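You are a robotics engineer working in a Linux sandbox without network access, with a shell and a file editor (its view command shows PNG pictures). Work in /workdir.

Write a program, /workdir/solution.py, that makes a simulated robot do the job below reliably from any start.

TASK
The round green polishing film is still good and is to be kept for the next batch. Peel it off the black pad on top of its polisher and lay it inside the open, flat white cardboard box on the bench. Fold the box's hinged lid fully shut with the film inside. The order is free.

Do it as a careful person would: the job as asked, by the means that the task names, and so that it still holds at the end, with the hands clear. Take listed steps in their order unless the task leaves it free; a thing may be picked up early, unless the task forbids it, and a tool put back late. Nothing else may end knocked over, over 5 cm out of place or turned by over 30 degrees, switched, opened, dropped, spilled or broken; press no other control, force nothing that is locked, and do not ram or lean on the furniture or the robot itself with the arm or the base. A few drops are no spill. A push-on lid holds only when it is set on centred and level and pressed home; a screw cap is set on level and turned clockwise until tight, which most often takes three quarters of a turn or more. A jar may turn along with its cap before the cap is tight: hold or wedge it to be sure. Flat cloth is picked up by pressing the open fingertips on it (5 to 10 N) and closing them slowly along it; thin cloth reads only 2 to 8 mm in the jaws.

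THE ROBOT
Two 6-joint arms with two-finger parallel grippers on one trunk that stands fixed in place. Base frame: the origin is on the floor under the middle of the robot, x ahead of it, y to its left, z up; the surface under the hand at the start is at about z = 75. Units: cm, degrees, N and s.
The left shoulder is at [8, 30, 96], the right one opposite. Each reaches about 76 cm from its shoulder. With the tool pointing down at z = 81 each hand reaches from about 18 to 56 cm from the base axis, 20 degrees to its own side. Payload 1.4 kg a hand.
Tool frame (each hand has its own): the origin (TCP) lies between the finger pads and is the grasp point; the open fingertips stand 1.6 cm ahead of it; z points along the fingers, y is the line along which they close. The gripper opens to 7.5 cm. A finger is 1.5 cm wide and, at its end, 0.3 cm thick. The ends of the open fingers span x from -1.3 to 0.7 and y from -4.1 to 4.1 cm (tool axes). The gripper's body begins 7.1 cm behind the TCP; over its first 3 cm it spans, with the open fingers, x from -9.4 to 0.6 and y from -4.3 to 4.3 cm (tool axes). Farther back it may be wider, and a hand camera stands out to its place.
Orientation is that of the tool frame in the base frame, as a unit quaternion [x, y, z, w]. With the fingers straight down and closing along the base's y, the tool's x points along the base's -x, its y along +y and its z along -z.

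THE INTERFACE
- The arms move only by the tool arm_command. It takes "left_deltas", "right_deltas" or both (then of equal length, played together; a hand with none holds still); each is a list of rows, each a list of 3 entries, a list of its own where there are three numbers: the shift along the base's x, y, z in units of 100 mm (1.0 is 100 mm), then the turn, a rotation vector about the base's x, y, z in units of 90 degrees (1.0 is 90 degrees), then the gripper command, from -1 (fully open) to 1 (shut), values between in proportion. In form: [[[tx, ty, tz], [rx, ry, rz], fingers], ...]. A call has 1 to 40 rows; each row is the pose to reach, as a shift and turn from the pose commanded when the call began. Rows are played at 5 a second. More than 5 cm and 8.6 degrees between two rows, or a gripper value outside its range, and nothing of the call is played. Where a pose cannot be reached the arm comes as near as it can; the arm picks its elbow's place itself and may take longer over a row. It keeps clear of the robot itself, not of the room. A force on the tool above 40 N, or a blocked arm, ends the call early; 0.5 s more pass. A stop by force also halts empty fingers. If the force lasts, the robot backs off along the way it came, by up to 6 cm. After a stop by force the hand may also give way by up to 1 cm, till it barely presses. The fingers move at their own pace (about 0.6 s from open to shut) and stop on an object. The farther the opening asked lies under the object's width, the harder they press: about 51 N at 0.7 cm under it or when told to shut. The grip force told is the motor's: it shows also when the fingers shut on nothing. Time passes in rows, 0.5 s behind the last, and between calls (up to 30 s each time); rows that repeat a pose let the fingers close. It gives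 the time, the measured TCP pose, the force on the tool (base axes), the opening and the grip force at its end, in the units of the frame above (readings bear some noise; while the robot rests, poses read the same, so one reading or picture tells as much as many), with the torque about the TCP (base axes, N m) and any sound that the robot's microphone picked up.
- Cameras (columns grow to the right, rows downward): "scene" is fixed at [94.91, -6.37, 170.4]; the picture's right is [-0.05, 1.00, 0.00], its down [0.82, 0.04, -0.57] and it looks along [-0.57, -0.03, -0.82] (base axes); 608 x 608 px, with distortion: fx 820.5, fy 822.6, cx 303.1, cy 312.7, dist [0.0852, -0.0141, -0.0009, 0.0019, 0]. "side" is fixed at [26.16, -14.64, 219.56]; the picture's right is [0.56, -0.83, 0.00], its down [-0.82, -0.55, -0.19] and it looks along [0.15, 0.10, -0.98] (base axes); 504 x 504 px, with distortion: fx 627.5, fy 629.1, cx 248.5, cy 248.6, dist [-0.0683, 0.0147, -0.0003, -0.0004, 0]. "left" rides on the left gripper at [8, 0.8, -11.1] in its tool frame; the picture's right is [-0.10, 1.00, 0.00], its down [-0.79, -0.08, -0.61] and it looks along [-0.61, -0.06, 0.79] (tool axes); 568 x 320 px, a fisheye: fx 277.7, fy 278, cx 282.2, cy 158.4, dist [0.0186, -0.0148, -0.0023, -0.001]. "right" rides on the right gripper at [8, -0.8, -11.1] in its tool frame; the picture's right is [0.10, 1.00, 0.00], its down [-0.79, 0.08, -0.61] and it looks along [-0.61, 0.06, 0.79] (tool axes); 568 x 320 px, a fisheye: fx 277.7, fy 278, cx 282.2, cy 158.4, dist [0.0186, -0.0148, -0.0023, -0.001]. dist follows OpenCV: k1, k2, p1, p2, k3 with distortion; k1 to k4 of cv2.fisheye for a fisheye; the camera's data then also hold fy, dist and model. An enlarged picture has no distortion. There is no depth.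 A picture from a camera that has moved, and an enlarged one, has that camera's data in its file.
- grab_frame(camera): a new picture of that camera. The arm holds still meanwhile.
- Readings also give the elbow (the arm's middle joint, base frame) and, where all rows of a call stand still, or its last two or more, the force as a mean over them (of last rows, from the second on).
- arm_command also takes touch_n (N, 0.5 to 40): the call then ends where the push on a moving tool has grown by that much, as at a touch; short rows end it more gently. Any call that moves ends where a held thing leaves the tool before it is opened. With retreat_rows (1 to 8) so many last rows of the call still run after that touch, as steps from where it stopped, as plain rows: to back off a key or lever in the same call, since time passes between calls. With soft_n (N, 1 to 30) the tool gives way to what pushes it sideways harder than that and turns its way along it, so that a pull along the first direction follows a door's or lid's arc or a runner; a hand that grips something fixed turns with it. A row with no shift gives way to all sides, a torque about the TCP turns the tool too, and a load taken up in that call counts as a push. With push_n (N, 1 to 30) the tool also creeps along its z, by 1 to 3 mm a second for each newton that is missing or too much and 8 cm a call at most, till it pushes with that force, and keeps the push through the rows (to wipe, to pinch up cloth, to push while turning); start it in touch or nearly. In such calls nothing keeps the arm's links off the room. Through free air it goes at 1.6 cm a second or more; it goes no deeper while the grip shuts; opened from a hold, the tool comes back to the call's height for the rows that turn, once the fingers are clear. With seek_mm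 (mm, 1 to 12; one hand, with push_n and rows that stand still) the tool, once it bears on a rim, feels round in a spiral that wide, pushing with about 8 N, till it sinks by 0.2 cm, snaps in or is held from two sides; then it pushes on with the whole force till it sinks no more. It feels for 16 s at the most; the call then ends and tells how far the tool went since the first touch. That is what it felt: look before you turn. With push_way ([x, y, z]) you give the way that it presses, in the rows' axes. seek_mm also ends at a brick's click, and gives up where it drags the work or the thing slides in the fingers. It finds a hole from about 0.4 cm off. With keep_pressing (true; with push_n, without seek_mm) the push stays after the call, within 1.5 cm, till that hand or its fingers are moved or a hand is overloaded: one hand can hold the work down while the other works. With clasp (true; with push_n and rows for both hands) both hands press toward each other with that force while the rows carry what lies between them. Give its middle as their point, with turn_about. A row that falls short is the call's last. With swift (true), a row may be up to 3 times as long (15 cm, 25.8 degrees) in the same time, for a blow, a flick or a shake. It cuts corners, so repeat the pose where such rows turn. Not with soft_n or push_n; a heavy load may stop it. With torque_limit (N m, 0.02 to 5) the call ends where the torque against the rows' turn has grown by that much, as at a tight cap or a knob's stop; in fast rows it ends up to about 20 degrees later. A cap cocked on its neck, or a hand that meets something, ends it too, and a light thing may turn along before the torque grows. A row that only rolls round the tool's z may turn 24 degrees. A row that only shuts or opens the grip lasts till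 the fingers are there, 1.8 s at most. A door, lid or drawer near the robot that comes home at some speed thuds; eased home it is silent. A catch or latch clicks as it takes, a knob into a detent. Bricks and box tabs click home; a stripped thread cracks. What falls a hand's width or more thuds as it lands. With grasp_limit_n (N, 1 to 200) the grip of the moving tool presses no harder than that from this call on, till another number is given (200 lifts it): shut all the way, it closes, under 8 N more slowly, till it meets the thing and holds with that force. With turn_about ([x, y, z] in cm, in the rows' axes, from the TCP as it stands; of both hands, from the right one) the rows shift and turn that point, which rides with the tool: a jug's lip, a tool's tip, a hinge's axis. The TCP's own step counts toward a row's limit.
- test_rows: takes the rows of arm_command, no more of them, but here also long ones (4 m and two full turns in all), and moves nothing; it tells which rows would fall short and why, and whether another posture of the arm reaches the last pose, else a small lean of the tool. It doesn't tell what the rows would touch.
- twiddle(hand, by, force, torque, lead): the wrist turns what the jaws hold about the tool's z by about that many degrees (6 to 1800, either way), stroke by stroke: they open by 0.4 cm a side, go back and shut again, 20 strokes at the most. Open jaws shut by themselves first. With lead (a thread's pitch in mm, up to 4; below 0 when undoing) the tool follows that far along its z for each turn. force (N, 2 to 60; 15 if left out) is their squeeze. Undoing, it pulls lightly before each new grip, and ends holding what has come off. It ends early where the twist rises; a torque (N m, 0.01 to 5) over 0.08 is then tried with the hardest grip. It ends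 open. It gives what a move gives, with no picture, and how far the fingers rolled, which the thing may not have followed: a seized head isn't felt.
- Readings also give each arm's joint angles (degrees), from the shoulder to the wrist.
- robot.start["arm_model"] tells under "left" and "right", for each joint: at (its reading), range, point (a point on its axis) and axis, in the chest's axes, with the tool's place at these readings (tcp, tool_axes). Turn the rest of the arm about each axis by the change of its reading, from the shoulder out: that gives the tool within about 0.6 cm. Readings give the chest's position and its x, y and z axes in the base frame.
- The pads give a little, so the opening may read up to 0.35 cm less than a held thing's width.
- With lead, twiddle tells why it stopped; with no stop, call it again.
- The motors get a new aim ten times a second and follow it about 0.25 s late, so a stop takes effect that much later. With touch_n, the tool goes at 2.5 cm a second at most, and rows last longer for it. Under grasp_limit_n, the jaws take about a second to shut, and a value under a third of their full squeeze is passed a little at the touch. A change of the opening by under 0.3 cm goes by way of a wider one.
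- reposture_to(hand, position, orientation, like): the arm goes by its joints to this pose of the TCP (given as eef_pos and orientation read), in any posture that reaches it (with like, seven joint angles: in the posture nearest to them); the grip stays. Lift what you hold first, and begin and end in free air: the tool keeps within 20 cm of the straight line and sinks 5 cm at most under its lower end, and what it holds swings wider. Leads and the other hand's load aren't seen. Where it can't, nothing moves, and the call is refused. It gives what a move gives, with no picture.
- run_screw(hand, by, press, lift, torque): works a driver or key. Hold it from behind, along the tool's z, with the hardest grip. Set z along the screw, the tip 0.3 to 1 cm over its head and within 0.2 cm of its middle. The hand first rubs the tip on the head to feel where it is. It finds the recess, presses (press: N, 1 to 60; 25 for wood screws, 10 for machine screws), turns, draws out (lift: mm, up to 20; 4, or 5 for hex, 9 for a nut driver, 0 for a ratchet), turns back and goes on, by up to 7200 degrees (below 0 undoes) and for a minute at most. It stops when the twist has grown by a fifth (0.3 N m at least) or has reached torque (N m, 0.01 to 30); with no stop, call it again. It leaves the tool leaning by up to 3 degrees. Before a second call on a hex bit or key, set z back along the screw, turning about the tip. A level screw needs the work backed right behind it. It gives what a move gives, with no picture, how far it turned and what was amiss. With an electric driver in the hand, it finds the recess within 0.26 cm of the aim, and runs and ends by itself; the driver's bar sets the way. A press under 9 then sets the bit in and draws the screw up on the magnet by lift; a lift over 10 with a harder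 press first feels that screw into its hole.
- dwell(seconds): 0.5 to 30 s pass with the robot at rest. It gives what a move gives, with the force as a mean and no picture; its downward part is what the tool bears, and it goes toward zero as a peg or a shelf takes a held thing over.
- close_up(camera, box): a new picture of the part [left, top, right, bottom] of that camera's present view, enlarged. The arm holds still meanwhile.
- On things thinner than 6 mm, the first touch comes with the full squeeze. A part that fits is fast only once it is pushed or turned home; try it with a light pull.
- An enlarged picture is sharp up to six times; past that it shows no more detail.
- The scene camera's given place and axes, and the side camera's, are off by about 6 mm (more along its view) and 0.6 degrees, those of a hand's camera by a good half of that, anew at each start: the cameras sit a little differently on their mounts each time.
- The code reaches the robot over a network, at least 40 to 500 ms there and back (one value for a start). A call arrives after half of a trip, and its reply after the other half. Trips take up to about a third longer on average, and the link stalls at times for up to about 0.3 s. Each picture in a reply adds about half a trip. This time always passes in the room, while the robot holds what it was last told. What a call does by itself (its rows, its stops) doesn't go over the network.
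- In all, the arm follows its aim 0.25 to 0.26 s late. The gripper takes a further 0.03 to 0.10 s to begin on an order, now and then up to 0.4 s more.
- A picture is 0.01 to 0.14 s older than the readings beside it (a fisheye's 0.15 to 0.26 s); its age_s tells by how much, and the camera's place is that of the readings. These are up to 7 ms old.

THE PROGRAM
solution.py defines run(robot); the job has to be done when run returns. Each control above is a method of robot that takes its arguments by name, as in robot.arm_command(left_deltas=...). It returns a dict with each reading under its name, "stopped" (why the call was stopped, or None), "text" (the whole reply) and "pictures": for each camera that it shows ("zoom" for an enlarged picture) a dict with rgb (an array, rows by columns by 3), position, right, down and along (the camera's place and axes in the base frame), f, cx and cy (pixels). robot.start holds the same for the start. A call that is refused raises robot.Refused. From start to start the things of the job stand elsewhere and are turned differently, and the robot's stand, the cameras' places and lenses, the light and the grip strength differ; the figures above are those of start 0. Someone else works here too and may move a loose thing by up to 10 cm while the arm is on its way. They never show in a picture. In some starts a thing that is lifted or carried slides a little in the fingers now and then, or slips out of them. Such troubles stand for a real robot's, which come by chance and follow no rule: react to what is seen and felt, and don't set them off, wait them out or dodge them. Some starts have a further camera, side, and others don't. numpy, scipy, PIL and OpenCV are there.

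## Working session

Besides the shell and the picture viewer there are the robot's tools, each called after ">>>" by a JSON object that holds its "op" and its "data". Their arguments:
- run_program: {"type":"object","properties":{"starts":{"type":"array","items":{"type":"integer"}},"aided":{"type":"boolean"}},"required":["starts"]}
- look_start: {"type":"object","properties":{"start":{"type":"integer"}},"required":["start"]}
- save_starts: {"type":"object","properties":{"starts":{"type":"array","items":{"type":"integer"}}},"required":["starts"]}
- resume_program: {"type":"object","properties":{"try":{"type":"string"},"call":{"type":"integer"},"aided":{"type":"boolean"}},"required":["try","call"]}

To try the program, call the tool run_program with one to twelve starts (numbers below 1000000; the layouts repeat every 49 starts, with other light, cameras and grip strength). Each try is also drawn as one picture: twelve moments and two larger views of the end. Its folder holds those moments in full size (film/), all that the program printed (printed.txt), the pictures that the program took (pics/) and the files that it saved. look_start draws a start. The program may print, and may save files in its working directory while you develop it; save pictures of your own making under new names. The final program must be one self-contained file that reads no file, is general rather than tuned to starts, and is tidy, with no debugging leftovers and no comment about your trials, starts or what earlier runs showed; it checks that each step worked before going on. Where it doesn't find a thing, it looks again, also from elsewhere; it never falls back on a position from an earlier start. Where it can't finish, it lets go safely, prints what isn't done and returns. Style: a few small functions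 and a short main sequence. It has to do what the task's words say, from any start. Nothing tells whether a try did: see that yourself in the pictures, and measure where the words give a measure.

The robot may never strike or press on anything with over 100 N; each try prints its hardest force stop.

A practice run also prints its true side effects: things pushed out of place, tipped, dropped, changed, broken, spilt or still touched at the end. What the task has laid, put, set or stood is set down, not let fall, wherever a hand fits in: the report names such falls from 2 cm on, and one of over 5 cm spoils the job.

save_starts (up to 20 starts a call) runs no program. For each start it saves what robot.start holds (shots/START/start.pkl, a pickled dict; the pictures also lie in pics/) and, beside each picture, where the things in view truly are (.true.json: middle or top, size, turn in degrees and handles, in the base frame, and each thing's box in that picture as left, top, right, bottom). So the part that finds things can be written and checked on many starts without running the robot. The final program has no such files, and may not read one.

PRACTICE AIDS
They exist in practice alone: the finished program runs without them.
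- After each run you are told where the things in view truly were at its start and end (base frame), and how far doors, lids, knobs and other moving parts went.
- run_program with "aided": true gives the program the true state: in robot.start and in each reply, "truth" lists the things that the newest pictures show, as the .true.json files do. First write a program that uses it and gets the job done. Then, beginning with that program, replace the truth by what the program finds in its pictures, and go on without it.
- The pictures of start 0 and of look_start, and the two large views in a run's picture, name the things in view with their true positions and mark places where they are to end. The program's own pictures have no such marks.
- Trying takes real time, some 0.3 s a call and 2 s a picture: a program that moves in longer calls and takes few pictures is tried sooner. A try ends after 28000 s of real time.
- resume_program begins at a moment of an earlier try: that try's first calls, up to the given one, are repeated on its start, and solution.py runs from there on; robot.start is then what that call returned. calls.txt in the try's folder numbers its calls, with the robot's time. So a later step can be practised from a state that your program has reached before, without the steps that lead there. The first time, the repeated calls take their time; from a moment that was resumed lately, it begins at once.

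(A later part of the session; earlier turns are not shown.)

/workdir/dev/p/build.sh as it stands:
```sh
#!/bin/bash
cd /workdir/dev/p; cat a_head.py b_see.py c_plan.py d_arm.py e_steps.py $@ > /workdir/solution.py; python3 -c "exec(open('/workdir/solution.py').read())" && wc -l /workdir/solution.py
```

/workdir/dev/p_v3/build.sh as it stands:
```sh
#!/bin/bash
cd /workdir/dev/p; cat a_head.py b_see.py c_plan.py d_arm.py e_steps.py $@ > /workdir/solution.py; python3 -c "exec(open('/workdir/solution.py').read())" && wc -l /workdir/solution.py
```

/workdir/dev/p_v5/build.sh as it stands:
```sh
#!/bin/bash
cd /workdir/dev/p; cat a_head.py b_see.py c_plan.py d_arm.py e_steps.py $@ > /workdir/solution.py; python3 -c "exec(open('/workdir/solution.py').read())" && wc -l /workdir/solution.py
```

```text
truly, at the start (base frame, cm): polishing film middle [71.8, -6.9, 101.9]; lapping film box middle [41.7, -11.3, 75.7], turned 95.0 degrees; film box lid middle [30.7, -12.3, 82.3], turned to 125.0 degrees (shut 0.0, open 125.0); waste water tub middle [51.0, -38.5, 80.0], turned -90.0 degrees; mains switch middle [53.4, 33.4, 78.5], turned to 12.0 degrees (shut -12.0, open 12.0); short-tailed cable coil middle [37.4, 42.3, 76.1], turned -90.0 degrees; mains switch middle [53.9, -15.2, 78.5], turned to 12.0 degrees (shut -12.0, open 12.0); mode key middle [55.4, 47.4, 87.0], slid to -0.0 (shut 0.0, open 0.1); start key middle [55.9, -12.5, 87.0], slid to -0.0 (shut 0.0, open 0.1); masking tape roll middle [59.4, 22.3, 76.0], turned -60.0 degrees; bottle cap middle [56.3, 11.7, 90.2], turned -70.0 degrees; water bottle middle [56.3, 11.7, 82.8], turned -70.0 degrees; front right clamp lever middle [59.7, 32.4, 104.3], turned to 112.0 degrees (shut 0.0, open 115.0); clear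 key middle [55.9, -10.3, 87.0], slid to -0.0 (shut 0.0, open 0.1); cable tail middle [52.1, 50.4, 77.2]; jog key middle [56.0, -8.0, 87.0], slid to -0.0 (shut 0.0, open 0.1)
truly, at the end (base frame, cm): polishing film middle [42.2, -11.0, 75.5]; lapping film box middle [41.9, -11.3, 75.7], turned 95.0 degrees; film box lid middle [42.0, -11.3, 76.5], turned to -0.0 degrees (shut 0.0, open 125.0); front right clamp lever middle [61.9, -17.9, 104.3], turned to 0.0 degrees (shut 0.0, open 115.0); start key middle [55.9, -12.5, 87.0], slid to -0.0 (shut 0.0, open 0.1); clear key middle [55.9, -10.3, 87.0], slid to -0.0 (shut 0.0, open 0.1); jog key middle [56.0, -8.0, 87.0], slid to -0.0 (shut 0.0, open 0.1); down key middle [56.0, -5.8, 87.0], slid to -0.0 (shut 0.0, open 0.1); up key middle [56.0, -3.5, 87.0], slid to -0.0 (shut 0.0, open 0.1); mode key middle [56.1, -1.3, 87.0], slid to -0.0 (shut 0.0, open 0.1); mains switch middle [53.9, -15.2, 78.5], turned to 12.0 degrees (shut -12.0, open 12.0); front left clamp lever middle [61.4, 3.6, 104.3], turned to 0.0 degrees (shut 0.0, open 115.0); platen crank middle [71.1, -7.2, 100.0], turned to 0.0 degrees (shut 0.0, open 360.0); rubber polishing pad middle [71.7, -6.9, 101.6], turned -90.0 degrees; platen middle [71.8, -6.9, 100.8], turned to -0.0 degrees (shut 0.0, open 360.0); second fibre polisher middle [68.6, -7.2, 91.2], turned -91.0 degrees
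truly, parts that move: film box lid turns from 0 (shut) to 125 (open) degrees: 125 at the start, -0 to 125 on the way, -0 at the end; mains switch turns from -12 (shut) to 12 (open) degrees: 12 at the start, 12 to 12 on the way, 12 at the end; mains switch turns from -12 (shut) to 12 (open) degrees: 12 at the start, 12 to 12 on the way, 12 at the end; mode key slides from 0 (shut) to 1 (open) mm: -0 at the start, -0 to -0 on the way, -0 at the end; start key slides from 0 (shut) to 1 (open) mm: -0 at the start, -0 to -0 on the way, -0 at the end; front right clamp lever turns from 0 (shut) to 115 (open) degrees: 112 at the start, 0 to 112 on the way, 0 at the end; clear key slides from 0 (shut) to 1 (open) mm: -0 at the start, -0 to -0 on the way, -0 at the end; jog key slides from 0 (shut) to 1 (open) mm: -0 at the start, -0 to -0 on the way, -0 at the end
Done: the film lies in the box and the lid is shut.

start 3044: the program ran to its end; ended at 196 s after 96 calls; force stops 0; side effects: none; picture: runs/063_start3044/film.png
truly, at the start (base frame, cm): polishing film middle [71.8, -6.9, 101.9]; lapping film box middle [42.9, -17.8, 75.7], turned 88.0 degrees; film box lid middle [31.8, -17.4, 82.3], turned to 125.0 degrees (shut 0.0, open 125.0); start key middle [55.4, 36.2, 87.0], slid to -0.0 (shut 0.0, open 0.1); waste water tub middle [51.0, -38.5, 80.0], turned -90.0 degrees; mains switch middle [53.4, 33.4, 78.5], turned to 12.0 degrees (shut -12.0, open 12.0); short-tailed cable coil middle [37.4, 42.3, 76.1], turned -90.0 degrees; clear key middle [55.4, 38.4, 87.0], slid to -0.0 (shut 0.0, open 0.1); jog key middle [55.4, 40.6, 87.0], slid to -0.0 (shut 0.0, open 0.1); down key middle [55.4, 42.9, 87.0], slid to -0.0 (shut 0.0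, open 0.1); up key middle [55.4, 45.1, 87.0], slid to -0.0 (shut 0.0, open 0.1); mains switch middle [53.9, -15.2, 78.5], turned to 12.0 degrees (shut -12.0, open 12.0); mode key middle [55.4, 47.4, 87.0], slid to -0.0 (shut 0.0, open 0.1); start key middle [55.9, -12.5, 87.0], slid to -0.0 (shut 0.0, open 0.1); masking tape roll middle [59.4, 22.3, 76.0], turned -60.0 degrees; bottle cap middle [56.3, 11.7, 90.2], turned -70.0 degrees
truly, at the end (base frame, cm): polishing film middle [43.2, -18.0, 75.4]; lapping film box middle [43.3, -17.8, 75.7], turned 88.0 degrees; film box lid middle [43.4, -17.8, 76.5], turned to -0.0 degrees (shut 0.0, open 125.0); front right clamp lever middle [61.9, -17.9, 104.3], turned to 0.0 degrees (shut 0.0, open 115.0); start key middle [55.9, -12.5, 87.0], slid to -0.0 (shut 0.0, open 0.1); clear key middle [55.9, -10.3, 87.0], slid to -0.0 (shut 0.0, open 0.1); jog key middle [56.0, -8.0, 87.0], slid to -0.0 (shut 0.0, open 0.1); down key middle [56.0, -5.8, 87.0], slid to -0.0 (shut 0.0, open 0.1); waste water tub middle [51.0, -38.5, 80.0], turned -90.0 degrees; mains switch middle [53.9, -15.2, 78.5], turned to 12.0 degrees (shut -12.0, open 12.0); up key middle [56.0, -3.5, 87.0], slid to -0.0 (shut 0.0, open 0.1); mode key middle [56.1, -1.3, 87.0], slid to -0.0 (shut 0.0, open 0.1); platen crank middle [71.1, -7.2, 100.0], turned to 0.0 degrees (shut 0.0, open 360.0); rubber polishing pad middle [71.8, -6.9, 101.6], turned -90.0 degrees; platen middle [71.8, -6.9, 100.8], turned to -0.0 degrees (shut 0.0, open 360.0); short-tailed cable coil middle [37.4, 42.3, 76.1], turned -90.0 degrees
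truly, parts that move: film box lid turns from 0 (shut) to 125 (open) degrees: 125 at the start, -0 to 125 on the way, -0 at the end; start key slides from 0 (shut) to 1 (open) mm: -0 at the start, -0 to -0 on the way, -0 at the end; mains switch turns from -12 (shut) to 12 (open) degrees: 12 at the start, 12 to 12 on the way, 12 at the end; clear key slides from 0 (shut) to 1 (open) mm: -0 at the start, -0 to -0 on the way, -0 at the end; jog key slides from 0 (shut) to 1 (open) mm: -0 at the start, -0 to -0 on the way, -0 at the end; down key slides from 0 (shut) to 1 (open) mm: -0 at the start, -0 to -0 on the way, -0 at the end; up key slides from 0 (shut) to 1 (open) mm: -0 at the start, -0 to -0 on the way, -0 at the end; mains switch turns from -12 (shut) to 12 (open) degrees: 12 at the start, 12 to 12 on the way, 12 at the end
Done: the film lies in the box and the lid is shut.
```

```bash
cd /workdir/runs; grep -h "cling score" 063_*/log.txt | awk '{printf "%s ",$3}'; echo; grep -c "film_clings -> True" 063_*/log.txt | tr '\n' ' '; echo; grep -h "^END" 063_*/log.txt | cut -c1-160; cd /workdir/dev; rm -rf p_v7; cp -r p p_v7; cd p; ./build.sh; python3 -m pyflakes /workdir/solution.py 2>&1 | head; grep -n "#" /workdir/solution.py; grep -nE "open\(|truth|print\(|log\(" /workdir/solution.py; awk 'length>112' /workdir/solution.py | wc -l
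```

```text
0.015 0.014 0.013 0.000 0.000 0.046 0.037 0.016 0.026 0.019 0.030 0.034 0.035 0.042 0.017 0.017 
063_start3000/log.txt:0 063_start3004/log.txt:0 063_start3008/log.txt:0 063_start3012/log.txt:0 063_start3016/log.txt:0 063_start3020/log.txt:0 063_start3024/log.txt:0 063_start3028/log.txt:0 063_start3032/log.txt:0 063_start3036/log.txt:0 063_start3040/log.txt:0 063_start3044/log.txt:0 
END 
END 
END 
END 
END 
END 
END 
END 
END 
END 
END 
END 
926 /workdir/solution.py
python3.13: No module named pyflakes
18:FILM_R, PAD_HIGH = 6.35, 26.9             # the film's radius; the polisher's height up to its pad
20:OVERHANG = 4.7                           # how far off the pad's middle the film is drawn
21:PLATE = np.array([-0.7, -0.3, -3.4])     # middle of the polisher's top plate from its pad
24:SLACK = 0.5                              # how far off its middle the box holds the film flat
25:HINGE = np.array([7.0, 0.0, 1.5])        # box frame: on the bench, x toward the hinge
27:TIP = np.array([0.0, 0.0, 1.6])          # fingertips in the tool frame
28:FINGER = np.array([[0.85, 2.27, -6.2], [0.84, 2.25, -5.45],      # a shut finger's outline
29:                   [0.79, 0.65, -1.45], [0.75, 0.2, 1.3]])       # as the hand's camera sees it
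31:WRIST = np.array([4.42, 0.0, 16.6])      # TCP from the wrist's centre, tool axes
34:MOST_ROOM = 3.5                          # more room round the hand is of no use
88:# ---------------------------------------------------------------- seeing
107:        self.filmy = self.green + 0.2 * self.grey        # glare turns the green film white
273:# ---------------------------------------------------------------- planning
379:# ---------------------------------------------------------------- moving
509:# ---------------------------------------------------------------- finding
624:    if np.linalg.norm(to_middle) > 1.5:        # the film has been moved on its pad
629:# ---------------------------------------------------------------- peeling
736:# ---------------------------------------------------------------- laying
831:# ---------------------------------------------------------------- folding
898:        with suppress(GiveUp):                 # a lid that is partly shut hides the box
154:    light = np.log(np.where(view.green < 35, view.grey, np.nan) + 10)
168:        top, score = np.log(view.sample(view.grey, points) + 30), 0
921:        print('Done: the film lies in the box and the lid is shut.')
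923:        print(f'Not done: {undone} ({trouble}).')
0
```

>>> {"op": "run_program", "data": {"starts": [4002,4006,4010,4014,4018,4022,4026,4030,4034,4038,4042,4046]}}

```text
start 4002: the program ran to its end; ended at 194 s after 96 calls; force stops 0; side effects: none; picture: runs/064_start4002/film.png
truly, at the start (base frame, cm): polishing film middle [71.8, -6.9, 101.9]; lapping film box middle [42.2, -14.6, 75.7], turned 94.0 degrees; film box lid middle [31.2, -15.4, 82.3], turned to 125.0 degrees (shut 0.0, open 125.0); waste water tub middle [51.0, -38.5, 80.0], turned -90.0 degrees; mains switch middle [53.4, 33.4, 78.5], turned to 12.0 degrees (shut -12.0, open 12.0); short-tailed cable coil middle [37.4, 42.3, 76.1], turned -90.0 degrees; up key middle [55.4, 45.1, 87.0], slid to -0.0 (shut 0.0, open 0.1); mains switch middle [53.9, -15.2, 78.5], turned to 12.0 degrees (shut -12.0, open 12.0); mode key middle [55.4, 47.4, 87.0], slid to -0.0 (shut 0.0, open 0.1); start key middle [55.9, -12.5, 87.0], slid to -0.0 (shut 0.0, open 0.1); masking tape roll middle [59.4, 22.3, 76.0], turned -60.0 degrees; bottle cap middle [56.3, 11.7, 90.2], turned -70.0 degrees; front right clamp lever middle [59.7, 32.4, 104.3], turned to 112.0 degrees (shut 0.0, open 115.0); clear key middle [55.9, -10.3, 87.0], slid to -0.0 (shut 0.0, open 0.1); water bottle middle [56.3, 11.7, 82.8], turned -70.0 degrees; cable tail middle [52.1, 50.4, 77.2]
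truly, at the end (base frame, cm): polishing film middle [42.9, -14.3, 75.4]; lapping film box middle [42.7, -14.5, 75.7], turned 94.0 degrees; film box lid middle [42.8, -14.5, 76.5], turned to -0.0 degrees (shut 0.0, open 125.0); front right clamp lever middle [61.9, -17.9, 104.3], turned to 0.0 degrees (shut 0.0, open 115.0); start key middle [55.9, -12.5, 87.0], slid to -0.0 (shut 0.0, open 0.1); clear key middle [55.9, -10.3, 87.0], slid to -0.0 (shut 0.0, open 0.1); jog key middle [56.0, -8.0, 87.0], slid to -0.0 (shut 0.0, open 0.1); down key middle [56.0, -5.8, 87.0], slid to -0.0 (shut 0.0, open 0.1); up key middle [56.0, -3.5, 87.0], slid to -0.0 (shut 0.0, open 0.1); mains switch middle [53.9, -15.2, 78.5], turned to 12.0 degrees (shut -12.0, open 12.0); mode key middle [56.1, -1.3, 87.0], slid to -0.0 (shut 0.0, open 0.1); platen crank middle [71.1, -7.2, 100.0], turned to 0.0 degrees (shut 0.0, open 360.0); rubber polishing pad middle [71.8, -6.9, 101.6], turned -90.0 degrees; platen middle [71.8, -6.9, 100.8], turned to -0.0 degrees (shut 0.0, open 360.0); front left clamp lever middle [61.4, 3.6, 104.3], turned to 0.0 degrees (shut 0.0, open 115.0); waste water tub middle [51.0, -38.5, 80.0], turned -90.0 degrees
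truly, parts that move: film box lid turns from 0 (shut) to 125 (open) degrees: 125 at the start, -0 to 125 on the way, -0 at the end; mains switch turns from -12 (shut) to 12 (open) degrees: 12 at the start, 12 to 12 on the way, 12 at the end; up key slides from 0 (shut) to 1 (open) mm: -0 at the start, -0 to -0 on the way, -0 at the end; mains switch turns from -12 (shut) to 12 (open) degrees: 12 at the start, 12 to 12 on the way, 12 at the end; mode key slides from 0 (shut) to 1 (open) mm: -0 at the start, -0 to -0 on the way, -0 at the end; start key slides from 0 (shut) to 1 (open) mm: -0 at the start, -0 to -0 on the way, -0 at the end; front right clamp lever turns from 0 (shut) to 115 (open) degrees: 112 at the start, 0 to 112 on the way, 0 at the end; clear key slides from 0 (shut) to 1 (open) mm: -0 at the start, -0 to -0 on the way, -0 at the end
Done: the film lies in the box and the lid is shut.

start 4006: the program ran to its end; ended at 270 s after 115 calls; force stops 0; side effects: none; picture: runs/064_start4006/film.png
truly, at the start (base frame, cm): polishing film middle [71.8, 3.1, 101.9]; lapping film box middle [42.1, 8.2, 75.7], turned -171.0 degrees; film box lid middle [43.8, -2.7, 82.3], turned to 125.0 degrees (shut 0.0, open 125.0); waste water tub middle [51.0, -28.5, 80.0], turned -90.0 degrees; bottle cap middle [56.3, 21.7, 90.2], turned -70.0 degrees; water bottle middle [56.3, 21.7, 82.8], turned -70.0 degrees; mains switch middle [53.4, 43.4, 78.5], turned to 12.0 degrees (shut -12.0, open 12.0); start key middle [55.4, 46.2, 87.0], slid to -0.0 (shut 0.0, open 0.1); masking tape roll middle [59.4, 32.3, 76.0], turned -60.0 degrees; clear key middle [55.4, 48.4, 87.0], slid to -0.0 (shut 0.0, open 0.1); short-tailed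 cable coil middle [37.4, 52.3, 76.1], turned -90.0 degrees; jog key middle [55.4, 50.6, 87.0], slid to -0.0 (shut 0.0, open 0.1); mode key middle [56.1, 8.7, 87.0], slid to -0.0 (shut 0.0, open 0.1); down key middle [55.4, 52.9, 87.0], slid to -0.0 (shut 0.0, open 0.1); front right clamp lever middle [59.7, 42.4, 104.3], turned to 112.0 degrees (shut 0.0, open 115.0); bottle cap middle [66.0, -40.5, 90.2], turned -70.0 degrees
truly, at the end (base frame, cm): polishing film middle [42.4, 8.3, 75.4]; lapping film box middle [42.0, 8.3, 75.7], turned -172.0 degrees; film box lid middle [42.0, 8.4, 76.5], turned to -0.0 degrees (shut 0.0, open 125.0); front right clamp lever middle [61.9, -7.9, 104.3], turned to 0.0 degrees (shut 0.0, open 115.0); start key middle [55.9, -2.5, 87.0], slid to -0.0 (shut 0.0, open 0.1); clear key middle [55.9, -0.3, 87.0], slid to -0.0 (shut 0.0, open 0.1); jog key middle [56.0, 2.0, 87.0], slid to -0.0 (shut 0.0, open 0.1); down key middle [56.0, 4.2, 87.0], slid to -0.0 (shut 0.0, open 0.1); up key middle [56.0, 6.5, 87.0], slid to -0.0 (shut 0.0, open 0.1); mode key middle [56.1, 8.7, 87.0], slid to -0.0 (shut 0.0, open 0.1); front left clamp lever middle [61.4, 13.6, 104.3], turned to 0.0 degrees (shut 0.0, open 115.0); mains switch middle [53.9, -5.2, 78.5], turned to 12.0 degrees (shut -12.0, open 12.0); platen crank middle [71.1, 2.8, 100.0], turned to 0.0 degrees (shut 0.0, open 360.0); rubber polishing pad middle [71.8, 3.1, 101.6], turned -90.0 degrees; platen middle [71.8, 3.1, 100.8], turned to -0.0 degrees (shut 0.0, open 360.0); bottle cap middle [56.3, 21.7, 90.2], turned -70.0 degrees
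truly, parts that move: film box lid turns from 0 (shut) to 125 (open) degrees: 125 at the start, -0 to 125 on the way, -0 at the end; mains switch turns from -12 (shut) to 12 (open) degrees: 12 at the start, 12 to 12 on the way, 12 at the end; start key slides from 0 (shut) to 1 (open) mm: -0 at the start, -0 to -0 on the way, -0 at the end; clear key slides from 0 (shut) to 1 (open) mm: -0 at the start, -0 to -0 on the way, -0 at the end; jog key slides from 0 (shut) to 1 (open) mm: -0 at the start, -0 to -0 on the way, -0 at the end; mode key slides from 0 (shut) to 1 (open) mm: -0 at the start, -0 to -0 on the way, -0 at the end; down key slides from 0 (shut) to 1 (open) mm: -0 at the start, -0 to -0 on the way, -0 at the end; front right clamp lever turns from 0 (shut) to 115 (open) degrees: 112 at the start, 0 to 112 on the way, 0 at the end
Done: the film lies in the box and the lid is shut.

start 4010: the program ran to its end; ended at 248 s after 112 calls; force stops 0; side effects: none; picture: runs/064_start4010/film.png
truly, at the start (base frame, cm): polishing film middle [71.8, 3.1, 101.9]; lapping film box middle [41.8, 0.4, 75.7], turned -22.0 degrees; film box lid middle [46.0, 10.6, 82.3], turned to 125.0 degrees (shut 0.0, open 125.0); waste water tub middle [51.0, -28.5, 80.0], turned -90.0 degrees; bottle cap middle [56.3, 21.7, 90.2], turned -70.0 degrees; water bottle middle [56.3, 21.7, 82.8], turned -70.0 degrees; start key middle [55.4, 46.2, 87.0], slid to -0.0 (shut 0.0, open 0.1); masking tape roll middle [59.4, 32.3, 76.0], turned -60.0 degrees; clear key middle [55.4, 48.4, 87.0], slid to -0.0 (shut 0.0, open 0.1); short-tailed cable coil middle [37.4, 52.3, 76.1], turned -90.0 degrees; jog key middle [55.4, 50.6, 87.0], slid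 to -0.0 (shut 0.0, open 0.1); mode key middle [56.1, 8.7, 87.0], slid to -0.0 (shut 0.0, open 0.1); down key middle [55.4, 52.9, 87.0], slid to -0.0 (shut 0.0, open 0.1); front right clamp lever middle [59.7, 42.4, 104.3], turned to 112.0 degrees (shut 0.0, open 115.0); bottle cap middle [66.0, -40.5, 90.2], turned -70.0 degrees; up key middle [56.0, 6.5, 87.0], slid to -0.0 (shut 0.0, open 0.1)
truly, at the end (base frame, cm): polishing film middle [42.2, 0.2, 75.4]; lapping film box middle [41.8, 0.2, 75.7], turned -22.0 degrees; film box lid middle [41.8, 0.1, 76.5], turned to -0.0 degrees (shut 0.0, open 125.0); front left clamp lever middle [61.4, 13.6, 104.3], turned to 0.0 degrees (shut 0.0, open 115.0); mode key middle [56.1, 8.7, 87.0], slid to -0.0 (shut 0.0, open 0.1); up key middle [56.0, 6.5, 87.0], slid to -0.0 (shut 0.0, open 0.1); down key middle [56.0, 4.2, 87.0], slid to -0.0 (shut 0.0, open 0.1); jog key middle [56.0, 2.0, 87.0], slid to -0.0 (shut 0.0, open 0.1); clear key middle [55.9, -0.3, 87.0], slid to -0.0 (shut 0.0, open 0.1); bottle cap middle [56.3, 21.7, 90.2], turned -70.0 degrees; start key middle [55.9, -2.5, 87.0], slid to -0.0 (shut 0.0, open 0.1); front right clamp lever middle [61.9, -7.9, 104.3], turned to 0.0 degrees (shut 0.0, open 115.0); rubber polishing pad middle [71.8, 3.1, 101.6], turned -90.0 degrees; platen middle [71.8, 3.1, 100.8], turned to -0.0 degrees (shut 0.0, open 360.0); water bottle middle [56.3, 21.7, 82.8], turned -70.0 degrees; second fibre polisher middle [68.6, 2.8, 91.2], turned -91.0 degrees
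truly, parts that move: film box lid turns from 0 (shut) to 125 (open) degrees: 125 at the start, -0 to 125 on the way, -0 at the end; start key slides from 0 (shut) to 1 (open) mm: -0 at the start, -0 to -0 on the way, -0 at the end; clear key slides from 0 (shut) to 1 (open) mm: -0 at the start, -0 to -0 on the way, -0 at the end; jog key slides from 0 (shut) to 1 (open) mm: -0 at the start, -0 to -0 on the way, -0 at the end; mode key slides from 0 (shut) to 1 (open) mm: -0 at the start, -0 to -0 on the way, -0 at the end; down key slides from 0 (shut) to 1 (open) mm: -0 at the start, -0 to -0 on the way, -0 at the end; front right clamp lever turns from 0 (shut) to 115 (open) degrees: 112 at the start, 0 to 112 on the way, 0 at the end; up key slides from 0 (shut) to 1 (open) mm: -0 at the start, -0 to -0 on the way, -0 at the end
Done: the film lies in the box and the lid is shut.

start 4014: the program ran to its end; ended at 211 s after 92 calls; force stops 0; side effects: none; picture: runs/064_start4014/film.png
truly, at the start (base frame, cm): polishing film middle [61.8, 3.1, 101.9]; lapping film box middle [33.0, 11.3, 75.7], turned -9.0 degrees; film box lid middle [34.8, 22.2, 82.3], turned to 125.0 degrees (shut 0.0, open 125.0); waste water tub middle [41.0, -28.5, 80.0], turned -90.0 degrees; bottle cap middle [46.3, 21.7, 90.2], turned -70.0 degrees; water bottle middle [46.3, 21.7, 82.8], turned -70.0 degrees; masking tape roll middle [49.4, 32.3, 76.0], turned -60.0 degrees; start key middle [45.4, 46.2, 87.0], slid to -0.0 (shut 0.0, open 0.1); mains switch middle [43.4, 43.4, 78.5], turned to 12.0 degrees (shut -12.0, open 12.0); clear key middle [45.4, 48.4, 87.0], slid to -0.0 (shut 0.0, open 0.1); water bottle middle [56.0, -40.5, 82.8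], turned -70.0 degrees; jog key middle [45.4, 50.6, 87.0], slid to -0.0 (shut 0.0, open 0.1); front right clamp lever middle [49.7, 42.4, 104.3], turned to 112.0 degrees (shut 0.0, open 115.0); mode key middle [46.1, 8.7, 87.0], slid to -0.0 (shut 0.0, open 0.1); down key middle [45.4, 52.9, 87.0], slid to -0.0 (shut 0.0, open 0.1); up key middle [46.0, 6.5, 87.0], slid to -0.0 (shut 0.0, open 0.1)
truly, at the end (base frame, cm): polishing film middle [33.8, 10.5, 75.4]; lapping film box middle [33.7, 10.7, 75.7], turned -9.0 degrees; film box lid middle [33.7, 10.6, 76.5], turned to -0.0 degrees (shut 0.0, open 125.0); front left clamp lever middle [51.4, 13.6, 104.3], turned to 0.0 degrees (shut 0.0, open 115.0); bottle cap middle [46.3, 21.7, 90.2], turned -70.0 degrees; mode key middle [46.1, 8.7, 87.0], slid to -0.0 (shut 0.0, open 0.1); up key middle [46.0, 6.5, 87.0], slid to -0.0 (shut 0.0, open 0.1); down key middle [46.0, 4.2, 87.0], slid to -0.0 (shut 0.0, open 0.1); water bottle middle [46.3, 21.7, 82.8], turned -70.0 degrees; jog key middle [46.0, 2.0, 87.0], slid to -0.0 (shut 0.0, open 0.1); clear key middle [45.9, -0.3, 87.0], slid to -0.0 (shut 0.0, open 0.1); front right clamp lever middle [49.7, 42.4, 104.3], turned to 112.0 degrees (shut 0.0, open 115.0); start key middle [45.9, -2.5, 87.0], slid to -0.0 (shut 0.0, open 0.1); rubber polishing pad middle [61.8, 3.1, 101.6], turned -90.0 degrees; platen middle [61.8, 3.1, 100.8], turned to -0.0 degrees (shut 0.0, open 360.0); front right clamp lever middle [51.9, -7.9, 104.3], turned to 0.0 degrees (shut 0.0, open 115.0)
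truly, parts that move: film box lid turns from 0 (shut) to 125 (open) degrees: 125 at the start, -0 to 125 on the way, -0 at the end; start key slides from 0 (shut) to 1 (open) mm: -0 at the start, -0 to -0 on the way, -0 at the end; mains switch turns from -12 (shut) to 12 (open) degrees: 12 at the start, 12 to 12 on the way, 12 at the end; clear key slides from 0 (shut) to 1 (open) mm: -0 at the start, -0 to -0 on the way, -0 at the end; jog key slides from 0 (shut) to 1 (open) mm: -0 at the start, -0 to -0 on the way, -0 at the end; front right clamp lever turns from 0 (shut) to 115 (open) degrees: 112 at the start, 0 to 112 on the way, 112 at the end; mode key slides from 0 (shut) to 1 (open) mm: -0 at the start, -0 to -0 on the way, -0 at the end; down key slides from 0 (shut) to 1 (open) mm: -0 at the start, -0 to -0 on the way, -0 at the end
Done: the film lies in the box and the lid is shut.

start 4018: the program ran to its end; ended at 336 s after 156 calls; force stops 0; side effects: none; picture: runs/064_start4018/film.png
truly, at the start (base frame, cm): polishing film middle [71.8, -6.9, 101.9]; lapping film box middle [44.7, -15.1, 75.7], turned -11.0 degrees; film box lid middle [46.7, -4.2, 82.3], turned to 125.0 degrees (shut 0.0, open 125.0); waste water tub middle [51.0, -38.5, 80.0], turned -90.0 degrees; start key middle [55.4, 36.2, 87.0], slid to -0.0 (shut 0.0, open 0.1); mains switch middle [53.4, 33.4, 78.5], turned to 12.0 degrees (shut -12.0, open 12.0); clear key middle [55.4, 38.4, 87.0], slid to -0.0 (shut 0.0, open 0.1); short-tailed cable coil middle [37.4, 42.3, 76.1], turned -90.0 degrees; jog key middle [55.4, 40.6, 87.0], slid to -0.0 (shut 0.0, open 0.1); up key middle [55.4, 45.1, 87.0], slid to -0.0 (shut 0.0, open 0.1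); mains switch middle [53.9, -15.2, 78.5], turned to 12.0 degrees (shut -12.0, open 12.0); mode key middle [55.4, 47.4, 87.0], slid to -0.0 (shut 0.0, open 0.1); start key middle [55.9, -12.5, 87.0], slid to -0.0 (shut 0.0, open 0.1); bottle cap middle [56.3, 11.7, 90.2], turned -70.0 degrees; masking tape roll middle [59.4, 22.3, 76.0], turned -60.0 degrees; front right clamp lever middle [59.7, 32.4, 104.3], turned to 112.0 degrees (shut 0.0, open 115.0)
truly, at the end (base frame, cm): polishing film middle [45.2, -15.3, 75.4]; lapping film box middle [44.8, -15.2, 75.7], turned -11.0 degrees; film box lid middle [44.8, -15.3, 76.5], turned to -0.0 degrees (shut 0.0, open 125.0); front left clamp lever middle [61.4, 3.6, 104.3], turned to 0.0 degrees (shut 0.0, open 115.0); bottle cap middle [56.3, 11.7, 90.2], turned -70.0 degrees; mode key middle [56.1, -1.3, 87.0], slid to -0.0 (shut 0.0, open 0.1); up key middle [56.0, -3.5, 87.0], slid to -0.0 (shut 0.0, open 0.1); down key middle [56.0, -5.8, 87.0], slid to -0.0 (shut 0.0, open 0.1); jog key middle [56.0, -8.0, 87.0], slid to -0.0 (shut 0.0, open 0.1); clear key middle [55.9, -10.3, 87.0], slid to -0.0 (shut 0.0, open 0.1); start key middle [55.9, -12.5, 87.0], slid to -0.0 (shut 0.0, open 0.1); front right clamp lever middle [61.9, -17.9, 104.3], turned to 0.0 degrees (shut 0.0, open 115.0); water bottle middle [56.3, 11.7, 82.8], turned -70.0 degrees; rubber polishing pad middle [71.8, -6.9, 101.6], turned -90.0 degrees; platen middle [71.8, -6.9, 100.8], turned to -0.0 degrees (shut 0.0, open 360.0); mains switch middle [53.9, -15.2, 78.5], turned to 12.0 degrees (shut -12.0, open 12.0)
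truly, parts that move: film box lid turns from 0 (shut) to 125 (open) degrees: 125 at the start, -0 to 125 on the way, -0 at the end; start key slides from 0 (shut) to 1 (open) mm: -0 at the start, -0 to -0 on the way, -0 at the end; mains switch turns from -12 (shut) to 12 (open) degrees: 12 at the start, 12 to 12 on the way, 12 at the end; clear key slides from 0 (shut) to 1 (open) mm: -0 at the start, -0 to -0 on the way, -0 at the end; jog key slides from 0 (shut) to 1 (open) mm: -0 at the start, -0 to -0 on the way, -0 at the end; up key slides from 0 (shut) to 1 (open) mm: -0 at the start, -0 to -0 on the way, -0 at the end; mains switch turns from -12 (shut) to 12 (open) degrees: 12 at the start, 12 to 12 on the way, 12 at the end; mode key slides from 0 (shut) to 1 (open) mm: -0 at the start, -0 to -0 on the way, -0 at the end
Done: the film lies in the box and the lid is shut.

start 4022: the program ran to its end; ended at 247 s after 101 calls; force stops 0; side effects: none; picture: runs/064_start4022/film.png
truly, at the start (base frame, cm): polishing film middle [71.8, -6.9, 101.9]; lapping film box middle [41.7, -2.8, 75.7], turned 14.0 degrees; film box lid middle [39.0, 7.9, 82.3], turned to 125.0 degrees (shut 0.0, open 125.0); waste water tub middle [51.0, -38.5, 80.0], turned -90.0 degrees; mains switch middle [53.4, 33.4, 78.5], turned to 12.0 degrees (shut -12.0, open 12.0); short-tailed cable coil middle [37.4, 42.3, 76.1], turned -90.0 degrees; mains switch middle [53.9, -15.2, 78.5], turned to 12.0 degrees (shut -12.0, open 12.0); mode key middle [55.4, 47.4, 87.0], slid to -0.0 (shut 0.0, open 0.1); start key middle [55.9, -12.5, 87.0], slid to -0.0 (shut 0.0, open 0.1); masking tape roll middle [59.4, 22.3, 76.0], turned -60.0 degrees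; bottle cap middle [56.3, 11.7, 90.2], turned -70.0 degrees; front right clamp lever middle [59.7, 32.4, 104.3], turned to 112.0 degrees (shut 0.0, open 115.0); clear key middle [55.9, -10.3, 87.0], slid to -0.0 (shut 0.0, open 0.1); water bottle middle [56.3, 11.7, 82.8], turned -70.0 degrees; cable tail middle [52.1, 50.4, 77.2]; jog key middle [56.0, -8.0, 87.0], slid to -0.0 (shut 0.0, open 0.1)
truly, at the end (base frame, cm): polishing film middle [42.1, -2.6, 75.4]; lapping film box middle [41.9, -3.1, 75.7], turned 15.0 degrees; film box lid middle [41.9, -3.2, 76.5], turned to -0.0 degrees (shut 0.0, open 125.0); front left clamp lever middle [61.4, 3.6, 104.3], turned to 0.0 degrees (shut 0.0, open 115.0); bottle cap middle [56.3, 11.7, 90.2], turned -70.0 degrees; mode key middle [56.1, -1.3, 87.0], slid to -0.0 (shut 0.0, open 0.1); up key middle [56.0, -3.5, 87.0], slid to -0.0 (shut 0.0, open 0.1); down key middle [56.0, -5.8, 87.0], slid to -0.0 (shut 0.0, open 0.1); jog key middle [56.0, -8.0, 87.0], slid to -0.0 (shut 0.0, open 0.1); water bottle middle [56.3, 11.7, 82.8], turned -70.0 degrees; clear key middle [55.9, -10.3, 87.0], slid to -0.0 (shut 0.0, open 0.1); start key middle [55.9, -12.5, 87.0], slid to -0.0 (shut 0.0, open 0.1); front right clamp lever middle [61.9, -17.9, 104.3], turned to 0.0 degrees (shut 0.0, open 115.0); front right clamp lever middle [59.7, 32.4, 104.3], turned to 112.0 degrees (shut 0.0, open 115.0); rubber polishing pad middle [71.8, -7.0, 101.6], turned -90.0 degrees; platen middle [71.8, -6.9, 100.8], turned to -0.0 degrees (shut 0.0, open 360.0)
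truly, parts that move: film box lid turns from 0 (shut) to 125 (open) degrees: 125 at the start, -0 to 125 on the way, -0 at the end; mains switch turns from -12 (shut) to 12 (open) degrees: 12 at the start, 12 to 12 on the way, 12 at the end; mains switch turns from -12 (shut) to 12 (open) degrees: 12 at the start, 12 to 12 on the way, 12 at the end; mode key slides from 0 (shut) to 1 (open) mm: -0 at the start, -0 to -0 on the way, -0 at the end; start key slides from 0 (shut) to 1 (open) mm: -0 at the start, -0 to -0 on the way, -0 at the end; front right clamp lever turns from 0 (shut) to 115 (open) degrees: 112 at the start, 0 to 112 on the way, 0 at the end; clear key slides from 0 (shut) to 1 (open) mm: -0 at the start, -0 to -0 on the way, -0 at the end; jog key slides from 0 (shut) to 1 (open) mm: -0 at the start, -0 to -0 on the way, -0 at the end
Done: the film lies in the box and the lid is shut.

start 4026: the program ran to its end; ended at 236 s after 133 calls; force stops 0; side effects: none; picture: runs/064_start4026/film.png
truly, at the start (base frame, cm): polishing film middle [71.8, -6.9, 101.9]; lapping film box middle [42.5, -14.5, 75.7], turned 90.0 degrees; film box lid middle [31.4, -14.6, 82.3], turned to 125.0 degrees (shut 0.0, open 125.0); start key middle [55.4, 36.2, 87.0], slid to -0.0 (shut 0.0, open 0.1); mains switch middle [53.4, 33.4, 78.5], turned to 12.0 degrees (shut -12.0, open 12.0); waste water tub middle [51.0, -38.5, 80.0], turned -90.0 degrees; short-tailed cable coil middle [37.4, 42.3, 76.1], turned -90.0 degrees; clear key middle [55.4, 38.4, 87.0], slid to -0.0 (shut 0.0, open 0.1); jog key middle [55.4, 40.6, 87.0], slid to -0.0 (shut 0.0, open 0.1); down key middle [55.4, 42.9, 87.0], slid to -0.0 (shut 0.0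, open 0.1); up key middle [55.4, 45.1, 87.0], slid to -0.0 (shut 0.0, open 0.1); mains switch middle [53.9, -15.2, 78.5], turned to 12.0 degrees (shut -12.0, open 12.0); mode key middle [55.4, 47.4, 87.0], slid to -0.0 (shut 0.0, open 0.1); start key middle [55.9, -12.5, 87.0], slid to -0.0 (shut 0.0, open 0.1); masking tape roll middle [59.4, 22.3, 76.0], turned -60.0 degrees; bottle cap middle [56.3, 11.7, 90.2], turned -70.0 degrees
truly, at the end (base frame, cm): polishing film middle [67.4, -7.1, 102.0]; lapping film box middle [42.5, -14.5, 75.7], turned 90.0 degrees; film box lid middle [31.4, -14.6, 82.3], turned to 125.0 degrees (shut 0.0, open 125.0); front right clamp lever middle [61.9, -17.9, 104.3], turned to 0.0 degrees (shut 0.0, open 115.0); front left clamp lever middle [61.4, 3.6, 104.3], turned to 0.0 degrees (shut 0.0, open 115.0); rubber polishing pad middle [71.8, -6.8, 101.6], turned -90.0 degrees; platen middle [71.8, -6.9, 100.8], turned to -0.0 degrees (shut 0.0, open 360.0); platen crank middle [71.1, -7.2, 100.0], turned to 0.0 degrees (shut 0.0, open 360.0); jog key middle [56.0, -8.0, 87.0], slid to -0.0 (shut 0.0, open 0.1); clear key middle [55.9, -10.3, 87.0], slid to -0.0 (shut 0.0, open 0.1); down key middle [56.0, -5.8, 87.0], slid to -0.0 (shut 0.0, open 0.1); start key middle [55.9, -12.5, 87.0], slid to -0.0 (shut 0.0, open 0.1); up key middle [56.0, -3.5, 87.0], slid to -0.0 (shut 0.0, open 0.1); mode key middle [56.1, -1.3, 87.0], slid to -0.0 (shut 0.0, open 0.1); back right clamp lever middle [80.1, -18.1, 104.3], turned to 0.0 degrees (shut 0.0, open 115.0); back left clamp lever middle [80.8, 3.4, 104.3], turned to 0.0 degrees (shut 0.0, open 115.0)
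truly, parts that move: film box lid turns from 0 (shut) to 125 (open) degrees: 125 at the start, 125 to 125 on the way, 125 at the end; start key slides from 0 (shut) to 1 (open) mm: -0 at the start, -0 to -0 on the way, -0 at the end; mains switch turns from -12 (shut) to 12 (open) degrees: 12 at the start, 12 to 12 on the way, 12 at the end; clear key slides from 0 (shut) to 1 (open) mm: -0 at the start, -0 to -0 on the way, -0 at the end; jog key slides from 0 (shut) to 1 (open) mm: -0 at the start, -0 to -0 on the way, -0 at the end; down key slides from 0 (shut) to 1 (open) mm: -0 at the start, -0 to -0 on the way, -0 at the end; up key slides from 0 (shut) to 1 (open) mm: -0 at the start, -0 to -0 on the way, -0 at the end; mains switch turns from -12 (shut) to 12 (open) degrees: 12 at the start, 12 to 12 on the way, 12 at the end
Not done: the film is not in the box and the lid is not shut (the film could not be pinched).

start 4030: the program ran to its end; ended at 202 s after 99 calls; force stops 0; side effects: none; picture: runs/064_start4030/film.png
truly, at the start (base frame, cm): polishing film middle [71.8, -6.9, 101.9]; lapping film box middle [44.7, -10.5, 75.7], turned 85.0 degrees; film box lid middle [33.7, -9.5, 82.3], turned to 125.0 degrees (shut 0.0, open 125.0); start key middle [55.4, 36.2, 87.0], slid to -0.0 (shut 0.0, open 0.1); mains switch middle [53.4, 33.4, 78.5], turned to 12.0 degrees (shut -12.0, open 12.0); waste water tub middle [51.0, -38.5, 80.0], turned -90.0 degrees; short-tailed cable coil middle [37.4, 42.3, 76.1], turned -90.0 degrees; clear key middle [55.4, 38.4, 87.0], slid to -0.0 (shut 0.0, open 0.1); jog key middle [55.4, 40.6, 87.0], slid to -0.0 (shut 0.0, open 0.1); down key middle [55.4, 42.9, 87.0], slid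 to -0.0 (shut 0.0, open 0.1); mains switch middle [53.9, -15.2, 78.5], turned to 12.0 degrees (shut -12.0, open 12.0); mode key middle [55.4, 47.4, 87.0], slid to -0.0 (shut 0.0, open 0.1); start key middle [55.9, -12.5, 87.0], slid to -0.0 (shut 0.0, open 0.1); masking tape roll middle [59.4, 22.3, 76.0], turned -60.0 degrees; bottle cap middle [56.3, 11.7, 90.2], turned -70.0 degrees; clear key middle [55.9, -10.3, 87.0], slid to -0.0 (shut 0.0, open 0.1)
truly, at the end (base frame, cm): polishing film middle [45.1, -10.3, 75.4]; lapping film box middle [44.8, -10.5, 75.7], turned 85.0 degrees; film box lid middle [44.9, -10.5, 76.5], turned to -0.0 degrees (shut 0.0, open 125.0); front right clamp lever middle [61.9, -17.9, 104.3], turned to 0.0 degrees (shut 0.0, open 115.0); start key middle [55.9, -12.5, 87.0], slid to -0.0 (shut 0.0, open 0.1); clear key middle [55.9, -10.3, 87.0], slid to -0.0 (shut 0.0, open 0.1); jog key middle [56.0, -8.0, 87.0], slid to -0.0 (shut 0.0, open 0.1); down key middle [56.0, -5.8, 87.0], slid to -0.0 (shut 0.0, open 0.1); up key middle [56.0, -3.5, 87.0], slid to -0.0 (shut 0.0, open 0.1); platen crank middle [71.1, -7.2, 100.0], turned to 0.0 degrees (shut 0.0, open 360.0); mode key middle [56.1, -1.3, 87.0], slid to -0.0 (shut 0.0, open 0.1); front left clamp lever middle [61.4, 3.6, 104.3], turned to 0.0 degrees (shut 0.0, open 115.0); rubber polishing pad middle [71.8, -6.9, 101.6], turned -90.0 degrees; platen middle [71.8, -6.9, 100.8], turned to -0.0 degrees (shut 0.0, open 360.0); mains switch middle [53.9, -15.2, 78.5], turned to 12.0 degrees (shut -12.0, open 12.0); second fibre polisher middle [68.6, -7.2, 91.2], turned -91.0 degrees
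truly, parts that move: film box lid turns from 0 (shut) to 125 (open) degrees: 125 at the start, -0 to 125 on the way, -0 at the end; start key slides from 0 (shut) to 1 (open) mm: -0 at the start, -0 to -0 on the way, -0 at the end; mains switch turns from -12 (shut) to 12 (open) degrees: 12 at the start, 12 to 12 on the way, 12 at the end; clear key slides from 0 (shut) to 1 (open) mm: -0 at the start, -0 to -0 on the way, -0 at the end; jog key slides from 0 (shut) to 1 (open) mm: -0 at the start, -0 to -0 on the way, -0 at the end; down key slides from 0 (shut) to 1 (open) mm: -0 at the start, -0 to -0 on the way, -0 at the end; mains switch turns from -12 (shut) to 12 (open) degrees: 12 at the start, 12 to 12 on the way, 12 at the end; mode key slides from 0 (shut) to 1 (open) mm: -0 at the start, -0 to -0 on the way, -0 at the end
Done: the film lies in the box and the lid is shut.

start 4034: the program ran to its end; ended at 267 s after 117 calls; force stops 0; side effects: none; picture: runs/064_start4034/film.png
truly, at the start (base frame, cm): polishing film middle [76.9, 24.6, 101.9]; lapping film box middle [54.0, 3.7, 75.7], turned 141.0 degrees; film box lid middle [47.0, -4.9, 82.3], turned to 125.0 degrees (shut 0.0, open 125.0); bottle cap middle [52.8, 26.9, 90.2], turned -25.0 degrees; start key middle [34.8, 43.5, 87.0], slid to -0.0 (shut 0.0, open 0.1); water bottle middle [52.8, 26.9, 82.8], turned -25.0 degrees; mains switch middle [35.4, 40.2, 78.5], turned to 12.0 degrees (shut -12.0, open 12.0); masking tape roll middle [47.4, 36.6, 76.0], turned -15.0 degrees; clear key middle [33.2, 45.1, 87.0], slid to -0.0 (shut 0.0, open 0.1); jog key middle [31.6, 46.7, 87.0], slid to -0.0 (shut 0.0, open 0.1); down key middle [30.1, 48.3,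 87.0], slid to -0.0 (shut 0.0, open 0.1); front right clamp lever middle [40.5, 43.9, 104.3], turned to 112.0 degrees (shut 0.0, open 115.0); mode key middle [61.8, 17.5, 87.0], slid to -0.0 (shut 0.0, open 0.1); short-tailed cable coil middle [17.7, 35.1, 76.1], turned -45.0 degrees; rubber polishing pad middle [60.2, 45.6, 81.5], turned -48.0 degrees; rubber polishing pad middle [60.5, 45.2, 81.5], turned -48.0 degrees
truly, at the end (base frame, cm): polishing film middle [54.2, 3.4, 75.4]; lapping film box middle [54.1, 3.7, 75.7], turned 141.0 degrees; film box lid middle [54.2, 3.8, 76.5], turned to -0.0 degrees (shut 0.0, open 125.0); front left clamp lever middle [62.1, 24.8, 104.3], turned to -0.0 degrees (shut 0.0, open 115.0); bottle cap middle [52.8, 26.9, 90.2], turned -25.0 degrees; mode key middle [61.8, 17.5, 87.0], slid to -0.0 (shut 0.0, open 0.1); up key middle [63.3, 15.9, 87.0], slid to -0.0 (shut 0.0, open 0.1); down key middle [64.9, 14.3, 87.0], slid to -0.0 (shut 0.0, open 0.1); jog key middle [66.5, 12.7, 87.0], slid to -0.0 (shut 0.0, open 0.1); water bottle middle [52.8, 26.9, 82.8], turned -25.0 degrees; clear key middle [68.0, 11.1, 87.0], slid to -0.0 (shut 0.0, open 0.1); start key middle [69.6, 9.5, 87.0], slid to -0.0 (shut 0.0, open 0.1); rubber polishing pad middle [76.9, 24.7, 101.6], turned -45.0 degrees; platen middle [76.9, 24.6, 100.8], turned to -0.0 degrees (shut 0.0, open 360.0); front right clamp lever middle [77.6, 9.9, 104.3], turned to 0.0 degrees (shut 0.0, open 115.0); front right clamp lever middle [40.5, 43.9, 104.3], turned to 112.0 degrees (shut 0.0, open 115.0)
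truly, parts that move: film box lid turns from 0 (shut) to 125 (open) degrees: 125 at the start, -0 to 125 on the way, -0 at the end; start key slides from 0 (shut) to 1 (open) mm: -0 at the start, -0 to -0 on the way, -0 at the end; mains switch turns from -12 (shut) to 12 (open) degrees: 12 at the start, 12 to 12 on the way, 12 at the end; clear key slides from 0 (shut) to 1 (open) mm: -0 at the start, -0 to -0 on the way, -0 at the end; jog key slides from 0 (shut) to 1 (open) mm: -0 at the start, -0 to -0 on the way, -0 at the end; down key slides from 0 (shut) to 1 (open) mm: -0 at the start, -0 to -0 on the way, -0 at the end; front right clamp lever turns from 0 (shut) to 115 (open) degrees: 112 at the start, 0 to 112 on the way, 0 at the end; mode key slides from 0 (shut) to 1 (open) mm: -0 at the start, -0 to -0 on the way, -0 at the end
Done: the film lies in the box and the lid is shut.

start 4038: the program ran to its end; ended at 225 s after 101 calls; force stops 0; side effects: none; picture: runs/064_start4038/film.png
truly, at the start (base frame, cm): polishing film middle [71.8, -6.9, 101.9]; lapping film box middle [44.1, -12.1, 75.7], turned 91.0 degrees; film box lid middle [33.0, -12.3, 82.3], turned to 125.0 degrees (shut 0.0, open 125.0); waste water tub middle [51.0, -38.5, 80.0], turned -90.0 degrees; mains switch middle [53.4, 33.4, 78.5], turned to 12.0 degrees (shut -12.0, open 12.0); short-tailed cable coil middle [37.4, 42.3, 76.1], turned -90.0 degrees; up key middle [55.4, 45.1, 87.0], slid to -0.0 (shut 0.0, open 0.1); mains switch middle [53.9, -15.2, 78.5], turned to 12.0 degrees (shut -12.0, open 12.0); start key middle [55.9, -12.5, 87.0], slid to -0.0 (shut 0.0, open 0.1); masking tape roll middle [59.4, 22.3, 76.0], turned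 -60.0 degrees; bottle cap middle [56.3, 11.7, 90.2], turned -70.0 degrees; front right clamp lever middle [59.7, 32.4, 104.3], turned to 112.0 degrees (shut 0.0, open 115.0); clear key middle [55.9, -10.3, 87.0], slid to -0.0 (shut 0.0, open 0.1); water bottle middle [56.3, 11.7, 82.8], turned -70.0 degrees; cable tail middle [52.1, 50.4, 77.2]; jog key middle [56.0, -8.0, 87.0], slid to -0.0 (shut 0.0, open 0.1)
truly, at the end (base frame, cm): polishing film middle [44.7, -12.1, 75.4]; lapping film box middle [44.5, -12.0, 75.7], turned 91.0 degrees; film box lid middle [44.6, -12.0, 76.5], turned to -0.0 degrees (shut 0.0, open 125.0); front right clamp lever middle [61.9, -17.9, 104.3], turned to 0.0 degrees (shut 0.0, open 115.0); start key middle [55.9, -12.5, 87.0], slid to -0.0 (shut 0.0, open 0.1); clear key middle [55.9, -10.3, 87.0], slid to -0.0 (shut 0.0, open 0.1); jog key middle [56.0, -8.0, 87.0], slid to -0.0 (shut 0.0, open 0.1); down key middle [56.0, -5.8, 87.0], slid to -0.0 (shut 0.0, open 0.1); up key middle [56.0, -3.5, 87.0], slid to -0.0 (shut 0.0, open 0.1); platen crank middle [71.1, -7.2, 100.0], turned to 0.0 degrees (shut 0.0, open 360.0); mode key middle [56.1, -1.3, 87.0], slid to -0.0 (shut 0.0, open 0.1); mains switch middle [53.9, -15.2, 78.5], turned to 12.0 degrees (shut -12.0, open 12.0); rubber polishing pad middle [71.8, -6.9, 101.6], turned -90.0 degrees; platen middle [71.8, -6.9, 100.8], turned to -0.0 degrees (shut 0.0, open 360.0); front left clamp lever middle [61.4, 3.6, 104.3], turned to 0.0 degrees (shut 0.0, open 115.0); second fibre polisher middle [68.6, -7.2, 91.2], turned -91.0 degrees
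truly, parts that move: film box lid turns from 0 (shut) to 125 (open) degrees: 125 at the start, -0 to 125 on the way, -0 at the end; mains switch turns from -12 (shut) to 12 (open) degrees: 12 at the start, 12 to 12 on the way, 12 at the end; up key slides from 0 (shut) to 1 (open) mm: -0 at the start, -0 to -0 on the way, -0 at the end; mains switch turns from -12 (shut) to 12 (open) degrees: 12 at the start, 12 to 12 on the way, 12 at the end; start key slides from 0 (shut) to 1 (open) mm: -0 at the start, -0 to -0 on the way, -0 at the end; front right clamp lever turns from 0 (shut) to 115 (open) degrees: 112 at the start, 0 to 112 on the way, 0 at the end; clear key slides from 0 (shut) to 1 (open) mm: -0 at the start, -0 to -0 on the way, -0 at the end; jog key slides from 0 (shut) to 1 (open) mm: -0 at the start, -0 to -0 on the way, -0 at the end
Done: the film lies in the box and the lid is shut.

start 4042: the program ran to its end; ended at 303 s after 136 calls; force stops 0; side effects: none; picture: runs/064_start4042/film.png
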